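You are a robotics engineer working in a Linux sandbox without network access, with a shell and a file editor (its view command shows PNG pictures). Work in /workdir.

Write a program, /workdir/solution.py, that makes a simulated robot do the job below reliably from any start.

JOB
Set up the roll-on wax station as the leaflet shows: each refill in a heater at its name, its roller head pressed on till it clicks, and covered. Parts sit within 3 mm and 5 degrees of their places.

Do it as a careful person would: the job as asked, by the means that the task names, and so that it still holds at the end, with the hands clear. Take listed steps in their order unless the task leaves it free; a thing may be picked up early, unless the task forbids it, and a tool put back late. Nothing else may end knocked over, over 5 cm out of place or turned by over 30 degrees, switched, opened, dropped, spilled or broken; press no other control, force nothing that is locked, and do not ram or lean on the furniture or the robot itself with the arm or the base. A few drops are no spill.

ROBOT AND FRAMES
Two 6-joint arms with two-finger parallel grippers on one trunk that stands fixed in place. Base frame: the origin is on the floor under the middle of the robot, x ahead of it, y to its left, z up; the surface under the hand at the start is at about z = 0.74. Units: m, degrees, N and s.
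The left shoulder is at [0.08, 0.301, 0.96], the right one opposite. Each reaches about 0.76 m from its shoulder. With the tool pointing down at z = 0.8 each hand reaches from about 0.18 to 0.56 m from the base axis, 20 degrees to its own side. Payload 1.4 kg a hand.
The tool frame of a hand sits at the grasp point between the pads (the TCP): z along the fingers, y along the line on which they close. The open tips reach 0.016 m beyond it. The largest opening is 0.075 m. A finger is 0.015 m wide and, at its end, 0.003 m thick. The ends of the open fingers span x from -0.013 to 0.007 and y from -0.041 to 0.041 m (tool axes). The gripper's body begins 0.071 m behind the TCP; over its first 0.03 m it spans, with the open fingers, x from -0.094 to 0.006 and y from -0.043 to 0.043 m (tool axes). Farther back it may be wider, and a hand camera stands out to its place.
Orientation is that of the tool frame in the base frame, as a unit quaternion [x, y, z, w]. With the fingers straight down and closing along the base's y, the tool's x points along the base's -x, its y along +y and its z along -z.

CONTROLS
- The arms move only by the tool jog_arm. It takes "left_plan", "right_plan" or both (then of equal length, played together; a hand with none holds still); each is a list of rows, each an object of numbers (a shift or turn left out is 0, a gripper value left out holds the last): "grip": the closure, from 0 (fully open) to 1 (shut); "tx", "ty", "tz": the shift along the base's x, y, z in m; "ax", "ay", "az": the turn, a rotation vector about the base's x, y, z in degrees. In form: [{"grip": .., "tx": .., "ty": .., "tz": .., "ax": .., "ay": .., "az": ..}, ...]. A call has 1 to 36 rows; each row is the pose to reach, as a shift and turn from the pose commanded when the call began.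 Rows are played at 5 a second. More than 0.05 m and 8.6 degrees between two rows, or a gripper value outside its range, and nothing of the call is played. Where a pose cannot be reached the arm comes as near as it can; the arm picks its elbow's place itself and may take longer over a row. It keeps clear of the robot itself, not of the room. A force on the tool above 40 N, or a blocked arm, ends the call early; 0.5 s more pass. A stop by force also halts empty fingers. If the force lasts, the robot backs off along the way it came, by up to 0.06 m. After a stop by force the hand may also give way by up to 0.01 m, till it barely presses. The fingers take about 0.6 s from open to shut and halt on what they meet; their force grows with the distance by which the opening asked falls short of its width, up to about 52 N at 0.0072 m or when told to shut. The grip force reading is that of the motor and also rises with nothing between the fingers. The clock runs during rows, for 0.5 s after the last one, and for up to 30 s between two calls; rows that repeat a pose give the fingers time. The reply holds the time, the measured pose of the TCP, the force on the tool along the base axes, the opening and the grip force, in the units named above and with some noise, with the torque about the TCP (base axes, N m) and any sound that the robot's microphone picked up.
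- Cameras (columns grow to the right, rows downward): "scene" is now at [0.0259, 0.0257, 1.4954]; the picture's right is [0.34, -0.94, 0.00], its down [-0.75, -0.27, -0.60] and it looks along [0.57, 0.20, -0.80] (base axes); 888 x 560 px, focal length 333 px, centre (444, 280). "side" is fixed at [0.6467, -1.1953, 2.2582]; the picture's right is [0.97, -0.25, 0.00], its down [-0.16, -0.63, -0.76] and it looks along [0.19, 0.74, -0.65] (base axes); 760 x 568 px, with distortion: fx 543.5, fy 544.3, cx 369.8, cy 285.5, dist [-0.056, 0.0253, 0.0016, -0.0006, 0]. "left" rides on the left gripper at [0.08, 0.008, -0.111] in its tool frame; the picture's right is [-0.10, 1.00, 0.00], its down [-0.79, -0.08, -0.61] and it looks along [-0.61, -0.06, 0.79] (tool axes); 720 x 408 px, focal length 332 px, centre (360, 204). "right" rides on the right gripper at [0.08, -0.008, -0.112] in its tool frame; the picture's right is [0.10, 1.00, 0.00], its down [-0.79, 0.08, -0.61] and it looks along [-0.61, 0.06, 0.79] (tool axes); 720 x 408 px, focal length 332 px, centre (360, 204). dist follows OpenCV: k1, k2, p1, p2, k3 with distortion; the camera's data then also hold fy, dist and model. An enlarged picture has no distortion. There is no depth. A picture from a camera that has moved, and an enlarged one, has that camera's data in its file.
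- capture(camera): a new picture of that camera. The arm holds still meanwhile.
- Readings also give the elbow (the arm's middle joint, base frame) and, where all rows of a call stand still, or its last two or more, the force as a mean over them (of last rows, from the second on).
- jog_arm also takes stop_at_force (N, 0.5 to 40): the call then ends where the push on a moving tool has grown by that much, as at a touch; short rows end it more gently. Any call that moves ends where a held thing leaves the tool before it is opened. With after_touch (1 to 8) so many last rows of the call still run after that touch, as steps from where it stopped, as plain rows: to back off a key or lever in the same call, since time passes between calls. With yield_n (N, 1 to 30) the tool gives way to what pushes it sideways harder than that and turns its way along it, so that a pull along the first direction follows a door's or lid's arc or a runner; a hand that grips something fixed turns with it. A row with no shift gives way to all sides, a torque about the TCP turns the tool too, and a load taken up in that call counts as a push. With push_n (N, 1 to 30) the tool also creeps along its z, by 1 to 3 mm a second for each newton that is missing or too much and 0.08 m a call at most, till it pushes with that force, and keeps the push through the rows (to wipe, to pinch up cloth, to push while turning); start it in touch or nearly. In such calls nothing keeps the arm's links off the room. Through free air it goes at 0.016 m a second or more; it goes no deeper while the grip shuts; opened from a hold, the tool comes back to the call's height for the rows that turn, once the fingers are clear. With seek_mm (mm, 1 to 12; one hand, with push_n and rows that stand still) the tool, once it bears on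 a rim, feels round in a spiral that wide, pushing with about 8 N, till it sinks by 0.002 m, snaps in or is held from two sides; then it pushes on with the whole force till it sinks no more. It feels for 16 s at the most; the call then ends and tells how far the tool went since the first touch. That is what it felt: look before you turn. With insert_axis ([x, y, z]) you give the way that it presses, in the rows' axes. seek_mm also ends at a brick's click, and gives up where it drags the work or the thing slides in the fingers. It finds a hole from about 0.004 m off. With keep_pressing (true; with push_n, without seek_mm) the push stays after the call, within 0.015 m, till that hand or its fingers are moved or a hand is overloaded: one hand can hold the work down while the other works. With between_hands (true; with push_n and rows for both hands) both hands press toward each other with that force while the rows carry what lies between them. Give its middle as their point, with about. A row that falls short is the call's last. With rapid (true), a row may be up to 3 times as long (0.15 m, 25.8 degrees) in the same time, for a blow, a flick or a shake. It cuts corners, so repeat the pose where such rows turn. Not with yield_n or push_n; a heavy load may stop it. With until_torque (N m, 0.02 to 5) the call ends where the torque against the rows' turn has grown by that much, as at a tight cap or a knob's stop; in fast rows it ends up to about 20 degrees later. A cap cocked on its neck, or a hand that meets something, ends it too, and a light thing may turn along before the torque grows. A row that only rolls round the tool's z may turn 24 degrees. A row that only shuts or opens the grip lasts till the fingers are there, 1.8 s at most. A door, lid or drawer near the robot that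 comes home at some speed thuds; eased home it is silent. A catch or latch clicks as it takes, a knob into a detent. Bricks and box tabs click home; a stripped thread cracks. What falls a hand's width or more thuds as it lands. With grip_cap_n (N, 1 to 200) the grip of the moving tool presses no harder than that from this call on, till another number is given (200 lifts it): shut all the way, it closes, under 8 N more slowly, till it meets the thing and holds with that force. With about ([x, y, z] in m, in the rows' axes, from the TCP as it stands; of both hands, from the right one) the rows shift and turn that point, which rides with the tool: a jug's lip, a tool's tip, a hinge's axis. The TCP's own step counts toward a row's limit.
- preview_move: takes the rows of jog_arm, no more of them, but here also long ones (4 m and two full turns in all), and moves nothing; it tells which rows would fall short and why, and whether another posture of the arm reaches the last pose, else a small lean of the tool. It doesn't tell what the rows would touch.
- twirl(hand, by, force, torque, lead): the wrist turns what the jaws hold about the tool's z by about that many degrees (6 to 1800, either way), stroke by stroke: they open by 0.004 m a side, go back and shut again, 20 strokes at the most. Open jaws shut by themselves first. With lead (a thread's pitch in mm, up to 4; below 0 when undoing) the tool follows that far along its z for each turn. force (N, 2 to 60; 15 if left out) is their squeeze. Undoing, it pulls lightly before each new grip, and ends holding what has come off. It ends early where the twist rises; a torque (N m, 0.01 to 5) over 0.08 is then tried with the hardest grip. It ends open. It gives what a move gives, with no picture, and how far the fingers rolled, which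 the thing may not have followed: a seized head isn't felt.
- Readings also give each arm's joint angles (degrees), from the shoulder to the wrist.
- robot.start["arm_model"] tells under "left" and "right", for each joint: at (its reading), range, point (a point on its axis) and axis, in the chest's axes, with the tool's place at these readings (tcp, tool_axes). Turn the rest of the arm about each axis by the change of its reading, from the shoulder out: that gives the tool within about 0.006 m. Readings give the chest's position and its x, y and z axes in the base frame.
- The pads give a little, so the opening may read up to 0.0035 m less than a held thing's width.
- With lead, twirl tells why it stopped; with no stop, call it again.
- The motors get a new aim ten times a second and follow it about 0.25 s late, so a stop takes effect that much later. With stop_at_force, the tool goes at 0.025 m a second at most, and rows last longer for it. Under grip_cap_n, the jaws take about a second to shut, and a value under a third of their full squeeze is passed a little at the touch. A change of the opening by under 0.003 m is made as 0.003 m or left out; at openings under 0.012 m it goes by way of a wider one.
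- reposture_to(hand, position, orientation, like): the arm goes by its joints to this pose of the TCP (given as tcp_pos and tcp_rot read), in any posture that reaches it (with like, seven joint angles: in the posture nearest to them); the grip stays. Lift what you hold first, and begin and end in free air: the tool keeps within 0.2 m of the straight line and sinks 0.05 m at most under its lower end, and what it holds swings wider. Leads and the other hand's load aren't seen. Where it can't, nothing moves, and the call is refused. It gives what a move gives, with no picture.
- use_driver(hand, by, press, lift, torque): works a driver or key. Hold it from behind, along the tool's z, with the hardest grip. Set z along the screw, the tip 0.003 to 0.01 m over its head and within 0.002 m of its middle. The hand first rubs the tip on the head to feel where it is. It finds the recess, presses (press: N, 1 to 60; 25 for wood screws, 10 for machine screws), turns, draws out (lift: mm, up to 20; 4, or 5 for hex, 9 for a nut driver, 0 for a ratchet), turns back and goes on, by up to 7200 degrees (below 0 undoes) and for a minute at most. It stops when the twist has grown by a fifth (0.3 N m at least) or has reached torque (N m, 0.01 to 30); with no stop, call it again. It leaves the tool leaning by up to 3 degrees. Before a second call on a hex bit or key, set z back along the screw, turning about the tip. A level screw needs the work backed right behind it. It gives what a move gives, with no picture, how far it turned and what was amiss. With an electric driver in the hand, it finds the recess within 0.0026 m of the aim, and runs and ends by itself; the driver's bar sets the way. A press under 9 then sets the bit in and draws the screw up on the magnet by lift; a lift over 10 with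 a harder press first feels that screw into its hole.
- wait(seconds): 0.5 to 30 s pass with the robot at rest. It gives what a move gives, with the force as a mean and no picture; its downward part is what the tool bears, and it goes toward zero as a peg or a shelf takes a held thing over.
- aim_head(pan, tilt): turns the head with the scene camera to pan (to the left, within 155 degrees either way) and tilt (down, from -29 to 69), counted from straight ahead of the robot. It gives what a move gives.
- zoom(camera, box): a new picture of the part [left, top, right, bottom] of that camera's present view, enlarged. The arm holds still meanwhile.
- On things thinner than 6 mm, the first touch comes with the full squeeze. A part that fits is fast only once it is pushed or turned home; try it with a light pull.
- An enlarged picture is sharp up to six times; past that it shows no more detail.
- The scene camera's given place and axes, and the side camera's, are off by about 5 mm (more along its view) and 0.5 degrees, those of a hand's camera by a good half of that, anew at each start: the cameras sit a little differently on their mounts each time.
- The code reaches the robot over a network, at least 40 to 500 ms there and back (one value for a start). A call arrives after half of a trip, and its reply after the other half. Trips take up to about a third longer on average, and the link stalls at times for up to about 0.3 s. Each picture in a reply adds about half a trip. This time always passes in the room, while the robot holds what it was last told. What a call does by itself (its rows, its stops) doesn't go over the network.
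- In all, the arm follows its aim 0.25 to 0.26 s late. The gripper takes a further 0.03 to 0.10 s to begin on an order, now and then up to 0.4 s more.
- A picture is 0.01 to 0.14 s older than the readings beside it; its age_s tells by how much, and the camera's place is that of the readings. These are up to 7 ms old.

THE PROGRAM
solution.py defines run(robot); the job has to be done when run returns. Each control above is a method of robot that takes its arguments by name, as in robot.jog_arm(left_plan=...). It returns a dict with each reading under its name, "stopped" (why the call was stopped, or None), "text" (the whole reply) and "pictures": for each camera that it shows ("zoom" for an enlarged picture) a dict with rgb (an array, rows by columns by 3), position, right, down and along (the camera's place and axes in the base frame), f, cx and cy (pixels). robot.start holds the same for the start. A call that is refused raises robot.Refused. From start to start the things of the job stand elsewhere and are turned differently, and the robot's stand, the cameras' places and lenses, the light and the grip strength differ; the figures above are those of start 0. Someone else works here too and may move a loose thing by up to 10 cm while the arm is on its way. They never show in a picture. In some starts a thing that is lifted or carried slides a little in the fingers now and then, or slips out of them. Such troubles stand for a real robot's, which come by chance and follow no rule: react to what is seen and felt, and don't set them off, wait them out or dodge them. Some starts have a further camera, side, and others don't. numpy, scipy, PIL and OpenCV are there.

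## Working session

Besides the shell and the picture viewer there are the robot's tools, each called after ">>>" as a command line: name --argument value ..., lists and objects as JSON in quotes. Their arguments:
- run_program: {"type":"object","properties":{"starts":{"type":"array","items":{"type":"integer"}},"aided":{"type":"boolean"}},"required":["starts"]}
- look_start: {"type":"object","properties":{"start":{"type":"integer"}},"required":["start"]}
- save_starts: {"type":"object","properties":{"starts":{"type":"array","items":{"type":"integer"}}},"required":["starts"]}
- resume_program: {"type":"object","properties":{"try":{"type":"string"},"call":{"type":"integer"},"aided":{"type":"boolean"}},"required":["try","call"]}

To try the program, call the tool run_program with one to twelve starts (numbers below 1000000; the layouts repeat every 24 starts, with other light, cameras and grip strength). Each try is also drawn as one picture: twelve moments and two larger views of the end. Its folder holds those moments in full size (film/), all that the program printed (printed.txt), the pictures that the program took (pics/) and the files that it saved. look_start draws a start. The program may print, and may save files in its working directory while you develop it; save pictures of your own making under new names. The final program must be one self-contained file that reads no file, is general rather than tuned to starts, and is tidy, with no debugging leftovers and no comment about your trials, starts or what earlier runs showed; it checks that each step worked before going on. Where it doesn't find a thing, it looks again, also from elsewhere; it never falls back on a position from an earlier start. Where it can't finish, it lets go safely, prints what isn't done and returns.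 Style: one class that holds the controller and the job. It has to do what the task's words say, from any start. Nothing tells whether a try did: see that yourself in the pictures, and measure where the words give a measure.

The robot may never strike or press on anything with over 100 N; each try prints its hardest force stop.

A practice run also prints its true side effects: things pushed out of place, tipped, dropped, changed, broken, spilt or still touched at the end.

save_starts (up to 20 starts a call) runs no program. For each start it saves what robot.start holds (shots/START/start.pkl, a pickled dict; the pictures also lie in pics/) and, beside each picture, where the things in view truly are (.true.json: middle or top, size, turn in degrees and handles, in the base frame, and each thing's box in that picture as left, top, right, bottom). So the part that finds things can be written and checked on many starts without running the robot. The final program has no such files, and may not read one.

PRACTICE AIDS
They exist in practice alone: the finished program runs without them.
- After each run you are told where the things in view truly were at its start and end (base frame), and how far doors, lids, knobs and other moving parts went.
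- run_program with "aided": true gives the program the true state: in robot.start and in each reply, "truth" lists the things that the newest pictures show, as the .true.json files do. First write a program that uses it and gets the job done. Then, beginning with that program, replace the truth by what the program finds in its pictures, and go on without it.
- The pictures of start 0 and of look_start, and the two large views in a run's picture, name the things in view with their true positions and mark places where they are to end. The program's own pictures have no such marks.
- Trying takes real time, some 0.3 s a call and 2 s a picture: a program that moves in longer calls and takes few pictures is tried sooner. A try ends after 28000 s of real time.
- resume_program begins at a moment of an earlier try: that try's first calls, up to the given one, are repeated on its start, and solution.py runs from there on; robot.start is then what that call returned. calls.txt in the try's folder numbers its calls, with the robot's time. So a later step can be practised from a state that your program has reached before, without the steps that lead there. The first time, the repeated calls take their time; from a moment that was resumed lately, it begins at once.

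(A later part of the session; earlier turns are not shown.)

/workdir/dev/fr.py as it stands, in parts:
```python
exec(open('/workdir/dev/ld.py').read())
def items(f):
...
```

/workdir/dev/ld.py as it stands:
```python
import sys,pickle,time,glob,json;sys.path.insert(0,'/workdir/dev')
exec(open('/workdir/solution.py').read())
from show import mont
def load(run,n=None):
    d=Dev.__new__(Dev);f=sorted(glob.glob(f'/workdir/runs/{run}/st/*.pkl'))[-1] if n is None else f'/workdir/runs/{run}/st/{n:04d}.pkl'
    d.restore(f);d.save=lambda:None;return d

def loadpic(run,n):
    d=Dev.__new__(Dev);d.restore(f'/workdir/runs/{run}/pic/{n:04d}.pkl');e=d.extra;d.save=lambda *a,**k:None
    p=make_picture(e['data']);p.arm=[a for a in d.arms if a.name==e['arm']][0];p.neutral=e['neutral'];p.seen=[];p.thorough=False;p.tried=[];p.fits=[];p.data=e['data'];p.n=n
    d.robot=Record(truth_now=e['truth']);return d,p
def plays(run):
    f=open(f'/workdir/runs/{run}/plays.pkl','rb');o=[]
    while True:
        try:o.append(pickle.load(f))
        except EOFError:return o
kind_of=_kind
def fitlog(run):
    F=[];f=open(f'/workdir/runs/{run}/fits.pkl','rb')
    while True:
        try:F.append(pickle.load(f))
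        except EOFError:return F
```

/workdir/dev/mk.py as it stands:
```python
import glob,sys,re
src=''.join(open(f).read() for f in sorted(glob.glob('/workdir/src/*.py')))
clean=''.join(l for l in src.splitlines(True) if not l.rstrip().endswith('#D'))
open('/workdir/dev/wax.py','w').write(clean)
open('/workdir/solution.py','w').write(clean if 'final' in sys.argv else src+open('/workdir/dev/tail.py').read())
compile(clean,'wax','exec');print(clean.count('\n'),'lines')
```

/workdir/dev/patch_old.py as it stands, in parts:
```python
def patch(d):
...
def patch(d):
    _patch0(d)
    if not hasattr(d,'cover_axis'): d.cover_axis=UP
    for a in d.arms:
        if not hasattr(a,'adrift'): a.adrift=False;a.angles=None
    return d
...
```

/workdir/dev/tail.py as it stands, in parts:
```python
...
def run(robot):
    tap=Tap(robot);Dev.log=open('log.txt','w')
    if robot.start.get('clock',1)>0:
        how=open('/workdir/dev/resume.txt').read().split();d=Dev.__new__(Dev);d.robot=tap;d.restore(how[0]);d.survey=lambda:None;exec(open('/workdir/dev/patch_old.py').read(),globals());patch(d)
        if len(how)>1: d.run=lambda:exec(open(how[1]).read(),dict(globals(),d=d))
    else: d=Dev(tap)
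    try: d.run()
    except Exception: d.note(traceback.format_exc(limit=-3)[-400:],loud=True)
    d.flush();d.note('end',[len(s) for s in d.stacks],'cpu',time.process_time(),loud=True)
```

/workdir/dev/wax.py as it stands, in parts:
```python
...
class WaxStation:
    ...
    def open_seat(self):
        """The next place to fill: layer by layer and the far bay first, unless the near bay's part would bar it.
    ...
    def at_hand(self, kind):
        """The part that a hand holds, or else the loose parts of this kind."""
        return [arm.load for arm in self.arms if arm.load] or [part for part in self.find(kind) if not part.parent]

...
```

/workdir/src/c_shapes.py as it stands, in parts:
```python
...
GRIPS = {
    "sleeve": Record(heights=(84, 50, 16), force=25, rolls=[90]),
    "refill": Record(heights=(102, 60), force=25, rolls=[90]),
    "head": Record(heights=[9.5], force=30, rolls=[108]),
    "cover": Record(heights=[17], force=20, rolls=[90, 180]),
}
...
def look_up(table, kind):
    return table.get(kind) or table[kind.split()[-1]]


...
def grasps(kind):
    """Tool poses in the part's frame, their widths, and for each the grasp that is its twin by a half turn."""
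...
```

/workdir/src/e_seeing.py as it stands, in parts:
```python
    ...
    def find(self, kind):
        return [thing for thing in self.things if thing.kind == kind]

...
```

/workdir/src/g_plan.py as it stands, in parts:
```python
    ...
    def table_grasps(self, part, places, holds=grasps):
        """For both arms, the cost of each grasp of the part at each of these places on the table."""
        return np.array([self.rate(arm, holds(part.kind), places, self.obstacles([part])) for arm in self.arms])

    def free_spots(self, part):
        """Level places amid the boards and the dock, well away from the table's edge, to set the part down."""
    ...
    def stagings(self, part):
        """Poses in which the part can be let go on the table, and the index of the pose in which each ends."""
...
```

>>> run_program --starts '[72,74,75,76,54,59]' --aided true

```text
start 72: the program ran to its end; ended at 1269 s after 573 calls; force stops 0; side effects: none; picture: runs/042_start72/film.png
truly, at the start (base frame, m): wax heater dock middle [0.486, 0.042, 0.759], turned -8.0 degrees; heater sleeve middle [0.493, 0.363, 0.798], turned -71.0 degrees; honey wax refill middle [0.501, -0.137, 0.807], turned -88.0 degrees; roller cover middle [0.362, 0.498, 0.76], turned -136.0 degrees; heater sleeve middle [0.39, 0.268, 0.798], turned -162.0 degrees; rose wax refill middle [0.547, -0.212, 0.807], turned -93.0 degrees; roller cover middle [0.36, 0.444, 0.76], turned 39.0 degrees; heater sleeve middle [0.581, 0.348, 0.798], turned 172.0 degrees; aloe wax refill middle [0.491, -0.288, 0.807], turned -84.0 degrees; roller cover middle [0.413, 0.35, 0.76], turned -91.0 degrees; wide roller head middle [0.343, -0.241, 0.751], turned 76.0 degrees;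 medium roller head middle [0.395, -0.14, 0.759], turned 75.0 degrees; narrow roller head middle [0.451, -0.196, 0.759], turned 83.0 degrees; left wax station board middle [0.475, 0.403, 0.744], turned -80.0 degrees; right wax station board middle [0.492, -0.209, 0.748], turned -93.0 degrees
truly, at the end (base frame, m): wax heater dock middle [0.486, 0.042, 0.759], turned -8.0 degrees; heater sleeve middle [0.487, 0.047, 0.804], turned -8.0 degrees; honey wax refill middle [0.403, 0.058, 0.825], turned -8.0 degrees; roller cover middle [0.404, 0.059, 0.902], turned 172.0 degrees; heater sleeve middle [0.571, 0.035, 0.804], turned 172.0 degrees; rose wax refill middle [0.487, 0.047, 0.825], turned -7.0 degrees; roller cover middle [0.488, 0.046, 0.902], turned -8.0 degrees; heater sleeve middle [0.402, 0.059, 0.804], turned 172.0 degrees; aloe wax refill middle [0.572, 0.035, 0.825], turned -8.0 degrees; roller cover middle [0.572, 0.035, 0.902], turned 171.0 degrees; wide roller head middle [0.403, 0.058, 0.893], turned 172.0 degrees; medium roller head middle [0.487, 0.047, 0.893], turned 172.0 degrees; narrow roller head middle [0.572, 0.035, 0.893], turned 172.0 degrees; left wax station board middle [0.475, 0.403, 0.744], turned -80.0 degrees; right wax station board middle [0.492, -0.209, 0.748], turned -93.0 degrees
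truly, parts that move: nail bar stool seat turns from 0 (shut) to 360 (open) degrees: 0 at the start, 0 to 0 on the way, 0 at the end
[324 741s] STOP stopped in row 6 (left hand): the held thing left the tool; the commanded pose is now the measured one
[324 741s] PRESS TROUBLE the left arm was stopped in row 6 (left hand): the held thing left the tool; the commanded pose is now the measured one
[458 1026s] PRACTICE DOCK SHIFT ('cover', (-0.03, 0.06, -15), 'dock')
[460 1032s] TROUBLE the narrow head is not where it was
[460 1032s] SETBACK the narrow head is not where it was
[573 1269s] end [4, 4, 4] cpu 271.6

start 74: the program ran to its end; ended at 1265 s after 595 calls; force stops 0; side effects: none; picture: runs/042_start74/film.png
truly, at the start (base frame, m): wax heater dock middle [0.456, 0.041, 0.759], turned 42.0 degrees; heater sleeve middle [0.389, 0.237, 0.798], turned -24.0 degrees; honey wax refill middle [0.566, -0.245, 0.807], turned 81.0 degrees; roller cover middle [0.513, 0.43, 0.76], turned -30.0 degrees; heater sleeve middle [0.288, 0.374, 0.757], turned 116.0 degrees; rose wax refill middle [0.525, -0.32, 0.807], turned -99.0 degrees; roller cover middle [0.393, 0.322, 0.76], turned 127.0 degrees; heater sleeve middle [0.522, 0.237, 0.798], turned -29.0 degrees; aloe wax refill middle [0.468, -0.363, 0.807], turned 165.0 degrees; roller cover middle [0.451, 0.237, 0.76], turned -84.0 degrees; wide roller head middle [0.362, -0.366, 0.759], turned 53.0 degrees; medium roller head middle [0.448, -0.245, 0.759], turned -179.0 degrees; narrow roller head middle [0.347, -0.292, 0.757], turned 172.0 degrees; right wax station board middle [0.47, -0.311, 0.748], turned -99.0 degrees; left wax station board middle [0.491, 0.327, 0.744],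 turned -84.0 degrees
truly, at the end (base frame, m): wax heater dock middle [0.456, 0.041, 0.759], turned 42.0 degrees; heater sleeve middle [0.516, 0.103, 0.804], turned 42.0 degrees; honey wax refill middle [0.39, -0.011, 0.825], turned 41.0 degrees; roller cover middle [0.452, 0.044, 0.902], turned -140.0 degrees; heater sleeve middle [0.389, -0.011, 0.804], turned -139.0 degrees; rose wax refill middle [0.452, 0.044, 0.825], turned 42.0 degrees; roller cover middle [0.516, 0.103, 0.902], turned 41.0 degrees; heater sleeve middle [0.452, 0.045, 0.804], turned 42.0 degrees; aloe wax refill middle [0.516, 0.104, 0.825], turned -139.0 degrees; roller cover middle [0.389, -0.011, 0.903], turned -138.0 degrees; wide roller head middle [0.389, -0.011, 0.894], turned -139.0 degrees; medium roller head middle [0.452, 0.044, 0.893], turned 40.0 degrees; narrow roller head middle [0.516, 0.104, 0.893], turned 41.0 degrees; right wax station board middle [0.47, -0.311, 0.748], turned -99.0 degrees; left wax station board middle [0.491, 0.327, 0.744], turned -84.0 degrees
truly, parts that move: nail bar stool seat turns from 0 (shut) to 360 (open) degrees: 0 at the start, 0 to 0 on the way, 0 at the end
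[212 453s] STOP stopped in row 5 (right hand): the held thing left the tool; the commanded pose is now the measured one
[212 453s] SETBACK the honey refill has slipped from the fingers
[488 1045s] PRACTICE DROP ('cover', 0.3, 'insert')
[490 1054s] TROUBLE the cover has slipped from the fingers
[490 1054s] SETBACK the cover has slipped from the fingers
[595 1265s] end [4, 4, 4] cpu 210.8

start 75: the program ran to its end; ended at 1480 s after 728 calls; force stops 0; side effects: none; picture: runs/042_start75/film.png
truly, at the start (base frame, m): wax heater dock middle [0.535, -0.019, 0.759], turned -155.0 degrees; heater sleeve middle [0.628, 0.374, 0.798], turned -54.0 degrees; honey wax refill middle [0.584, -0.233, 0.807], turned -94.0 degrees; roller cover middle [0.455, 0.42, 0.76], turned -126.0 degrees; heater sleeve middle [0.334, 0.305, 0.757], turned 96.0 degrees; rose wax refill middle [0.578, -0.317, 0.807], turned -94.0 degrees; roller cover middle [0.51, 0.283, 0.76], turned -175.0 degrees; heater sleeve middle [0.53, 0.344, 0.798], turned 80.0 degrees; aloe wax refill middle [0.526, -0.355, 0.807], turned -123.0 degrees; roller cover middle [0.45, 0.191, 0.76], turned 10.0 degrees; wide roller head middle [0.394, -0.382, 0.753], turned -100.0 degrees; medium roller head middle [0.479, -0.226, 0.763], turned -94.0 degrees; narrow roller head middle [0.433, -0.282, 0.759], turned 87.0 degrees; left wax station board middle [0.53, 0.289, 0.744], turned -88.0 degrees; right wax station board middle [0.523, -0.314, 0.748], turned -94.0 degrees; pink mailer front wall middle [0.417, 0.02, 0.576], turned to 0.0 degrees (shut 90.0, open 0.0)
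truly, at the end (base frame, m): wax heater dock middle [0.532, -0.015, 0.759], turned -153.0 degrees; heater sleeve middle [0.535, -0.02, 0.804], turned -153.0 degrees; honey wax refill middle [0.609, 0.017, 0.825], turned 26.0 degrees; roller cover middle [0.609, 0.018, 0.902], turned -154.0 degrees; heater sleeve middle [0.46, -0.06, 0.804], turned 27.0 degrees; rose wax refill middle [0.535, -0.02, 0.825], turned 27.0 degrees; roller cover middle [0.535, -0.02, 0.902], turned -153.0 degrees; heater sleeve middle [0.61, 0.018, 0.804], turned 27.0 degrees; aloe wax refill middle [0.46, -0.06, 0.825], turned -153.0 degrees; roller cover middle [0.46, -0.059, 0.903], turned 28.0 degrees; wide roller head middle [0.609, 0.017, 0.893], turned -154.0 degrees; medium roller head middle [0.535, -0.02, 0.893], turned -153.0 degrees; narrow roller head middle [0.46, -0.06, 0.894], turned 28.0 degrees; right wax station board middle [0.523, -0.314, 0.748], turned -94.0 degrees; left wax station board middle [0.53, 0.289, 0.744], turned -88.0 degrees
truly, parts that move: pink mailer front wall turns from 90 (shut) to 0 (open) degrees: 0 at the start, 0 to 0 on the way, 0 at the end; nail bar stool seat turns from 0 (shut) to 360 (open) degrees: 0 at the start, 0 to 0 on the way, 0 at the end
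[409 792s] STOP stopped in row 5 (right hand): the held thing left the tool; the commanded pose is now the measured one
[409 792s] PRESS TROUBLE the right arm was stopped in row 5 (right hand): the held thing left the tool; the commanded pose is now the measured one
[486 938s] PRACTICE DROP ('cover', 0.15, 'insert')
[488 944s] TROUBLE the cover has slipped from the fingers
[488 944s] SETBACK the cover has slipped from the fingers
[567 1112s] TROUBLE the cover does not go in
[567 1112s] SETBACK the cover does not go in
[658 1323s] SETBACK the cover is not where it was
[728 1480s] end [4, 4, 4] cpu 262.2

start 76: the program ran to its end; ended at 536 s after 130 calls; force stops 0; side effects: wax heater2 is still touched; picture: runs/042_start76/film.png
truly, at the start (base frame, m): wax heater dock middle [0.499, -0.119, 0.759], turned -178.0 degrees; heater sleeve middle [0.625, 0.108, 0.757], turned -82.0 degrees; honey wax refill middle [0.537, -0.275, 0.807], turned -90.0 degrees; roller cover middle [0.377, 0.262, 0.76], turned -77.0 degrees; heater sleeve middle [0.546, 0.2, 0.798], turned -153.0 degrees; rose wax refill middle [0.537, -0.36, 0.807], turned -90.0 degrees; roller cover middle [0.449, 0.169, 0.76], turned 71.0 degrees; heater sleeve middle [0.47, 0.283, 0.798], turned 1.0 degrees; aloe wax refill middle [0.484, -0.411, 0.807], turned 157.0 degrees; roller cover middle [0.358, 0.131, 0.76], turned -44.0 degrees; wide roller head middle [0.377, -0.472, 0.759], turned 21.0 degrees; medium roller head middle [0.457, -0.287, 0.759], turned -11.0 degrees; narrow roller head middle [0.33, -0.283, 0.751], turned -121.0 degrees; left wax station board middle [0.447, 0.195, 0.744], turned -94.0 degrees; right wax station board middle [0.482,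 -0.36, 0.748], turned -90.0 degrees
truly, at the end (base frame, m): wax heater dock middle [0.499, -0.119, 0.759], turned -178.0 degrees; heater sleeve middle [0.625, 0.108, 0.757], turned -82.0 degrees; honey wax refill middle [0.537, -0.275, 0.807], turned -90.0 degrees; roller cover middle [0.377, 0.262, 0.76], turned -77.0 degrees; heater sleeve middle [0.584, -0.123, 0.804], turned -179.0 degrees; rose wax refill middle [0.537, -0.36, 0.807], turned -90.0 degrees; roller cover middle [0.449, 0.169, 0.76], turned 71.0 degrees; heater sleeve middle [0.294, 0.437, 1.016], turned -26.0 degrees; aloe wax refill middle [0.484, -0.411, 0.807], turned 157.0 degrees; roller cover middle [0.358, 0.131, 0.76], turned -44.0 degrees; wide roller head middle [0.377, -0.472, 0.759], turned 21.0 degrees; medium roller head middle [0.457, -0.287, 0.759], turned -11.0 degrees; narrow roller head middle [0.33, -0.283, 0.751], turned -121.0 degrees; right wax station board middle [0.482, -0.36, 0.748], turned -90.0 degrees; left wax station board middle [0.447, 0.195, 0.744], turned -94.0 degrees
[112 448s] TROUBLE the sleeve has slid in the fingers
[112 448s] SETBACK the sleeve has slid in the fingers
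[114 461s] SETBACK no grasp brings the sleeve to its place
[116 467s] SETBACK no grasp brings the sleeve to its place
[117 473s] SETBACK no grasp brings the sleeve to its place
[118 479s] SETBACK no grasp brings the sleeve to its place
[120 486s] SETBACK there is no room to set the sleeve down
[121 491s] SETBACK there is no room to set the sleeve down
[122 495s] SETBACK there is no room to set the sleeve down
[123 500s] SETBACK there is no room to set the sleeve down
[124 505s] SETBACK there is no room to set the sleeve down
[125 509s] SETBACK there is no room to set the sleeve down
[126 514s] SETBACK there is no room to set the sleeve down
[127 518s] SETBACK there is no room to set the sleeve down
Stopped, since there is no room to set the sleeve down.
Not done at the honey bay: honey refill, wide head, cover.
Not done at the rose bay: sleeve, rose refill, medium head, cover.
Not done at the aloe bay: sleeve, aloe refill, narrow head, cover.
[130 536s] end [1, 0, 0] cpu 344.0

start 54: the program ran to its end; ended at 1197 s after 544 calls; force stops 0; side effects: none; picture: runs/042_start54/film.png
truly, at the start (base frame, m): wax heater dock middle [0.469, -0.094, 0.759], turned -163.0 degrees; heater sleeve middle [0.634, 0.122, 0.757], turned -100.0 degrees; honey wax refill middle [0.533, -0.289, 0.807], turned -92.0 degrees; roller cover middle [0.397, 0.279, 0.76], turned -134.0 degrees; heater sleeve middle [0.511, 0.242, 0.798], turned 0.0 degrees; rose wax refill middle [0.531, -0.374, 0.807], turned -92.0 degrees; roller cover middle [0.428, 0.196, 0.76], turned 116.0 degrees; heater sleeve middle [0.522, 0.152, 0.798], turned 69.0 degrees; aloe wax refill middle [0.529, -0.459, 0.807], turned -92.0 degrees; roller cover middle [0.361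, 0.169, 0.76], turned -158.0 degrees; wide roller head middle [0.367, -0.453, 0.759], turned 76.0 degrees; medium roller head middle [0.47, -0.287, 0.759], turned -68.0 degrees; narrow roller head middle [0.462, -0.433, 0.759], turned -79.0 degrees; right wax station board middle [0.476, -0.372, 0.748], turned -92.0 degrees; left wax station board middle [0.488, 0.271, 0.744], turned -98.0 degrees; gift goods board middle [0.442, -0.37, 0.578], turned -90.0 degrees
truly, at the end (base frame, m): wax heater dock middle [0.469, -0.094, 0.759], turned -163.0 degrees; heater sleeve middle [0.39, -0.124, 0.804], turned -163.0 degrees; honey wax refill middle [0.553, -0.074, 0.825], turned -163.0 degrees; roller cover middle [0.471, -0.097, 0.902], turned -162.0 degrees; heater sleeve middle [0.552, -0.074, 0.804], turned 17.0 degrees; rose wax refill middle [0.471, -0.098, 0.825], turned -163.0 degrees; roller cover middle [0.39, -0.124, 0.902], turned 18.0 degrees; heater sleeve middle [0.471, -0.099, 0.804], turned 17.0 degrees; aloe wax refill middle [0.39, -0.124, 0.825], turned 17.0 degrees; roller cover middle [0.552, -0.075, 0.902], turned -163.0 degrees; wide roller head middle [0.553, -0.074, 0.893], turned 17.0 degrees; medium roller head middle [0.471, -0.098, 0.893], turned 18.0 degrees; narrow roller head middle [0.39, -0.124, 0.893], turned -162.0 degrees; right wax station board middle [0.476, -0.372, 0.748], turned -92.0 degrees; left wax station board middle [0.488, 0.271, 0.744], turned -98.0 degrees
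truly, parts that move: pink mailer right front ear turns from 90 (shut) to 0 (open) degrees: -0 at the start, -0 to -0 on the way, -0 at the end; pink mailer front wall turns from 90 (shut) to 0 (open) degrees: 0 at the start, 0 to 0 on the way, 0 at the end
[544 1197s] end [4, 4, 4] cpu 394.8

start 59: the program ran to its end; ended at 976 s after 499 calls; force stops 0; side effects: none; picture: runs/042_start59/film.png
truly, at the start (base frame, m): wax heater dock middle [0.448, 0.007, 0.759], turned -155.0 degrees; heater sleeve middle [0.622, 0.239, 0.795], turned 51.0 degrees; honey wax refill middle [0.552, -0.221, 0.807], turned -91.0 degrees; roller cover middle [0.367, 0.416, 0.757], turned 157.0 degrees; heater sleeve middle [0.485, 0.281, 0.798], turned 90.0 degrees; rose wax refill middle [0.507, -0.307, 0.807], turned -59.0 degrees; roller cover middle [0.437, 0.275, 0.76], turned -87.0 degrees; heater sleeve middle [0.375, 0.241, 0.798], turned 37.0 degrees; aloe wax refill middle [0.474, -0.389, 0.807], turned 128.0 degrees; roller cover middle [0.436, 0.166, 0.76], turned -151.0 degrees; wide roller head middle [0.359, -0.357, 0.751], turned 89.0 degrees; medium roller head middle [0.337, -0.278, 0.751], turned -46.0 degrees; narrow roller head middle [0.431, -0.308, 0.759], turned -1.0 degrees; left wax station board middle [0.487, 0.277, 0.744], turned -87.0 degrees; right wax station board middle [0.496, -0.306, 0.748], turned -91.0 degrees
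truly, at the end (base frame, m): wax heater dock middle [0.448, 0.007, 0.759], turned -155.0 degrees; heater sleeve middle [0.373, -0.033, 0.804], turned 25.0 degrees; honey wax refill middle [0.527, 0.037, 0.825], turned -156.0 degrees; roller cover middle [0.374, -0.032, 0.902], turned 25.0 degrees; heater sleeve middle [0.451, 0.002, 0.804], turned -155.0 degrees; rose wax refill middle [0.451, 0.003, 0.825], turned 25.0 degrees; roller cover middle [0.526, 0.037, 0.903], turned -156.0 degrees; heater sleeve middle [0.527, 0.037, 0.804], turned 24.0 degrees; aloe wax refill middle [0.374, -0.032, 0.825], turned -155.0 degrees; roller cover middle [0.451, 0.002, 0.902], turned 25.0 degrees; wide roller head middle [0.527, 0.037, 0.894], turned 25.0 degrees; medium roller head middle [0.451, 0.003, 0.893], turned -155.0 degrees; narrow roller head middle [0.374, -0.032, 0.893], turned -155.0 degrees; right wax station board middle [0.496, -0.306, 0.748], turned -91.0 degrees; left wax station board middle [0.487, 0.277, 0.744], turned -87.0 degrees
[499 976s] end [4, 4, 4] cpu 213.5
```

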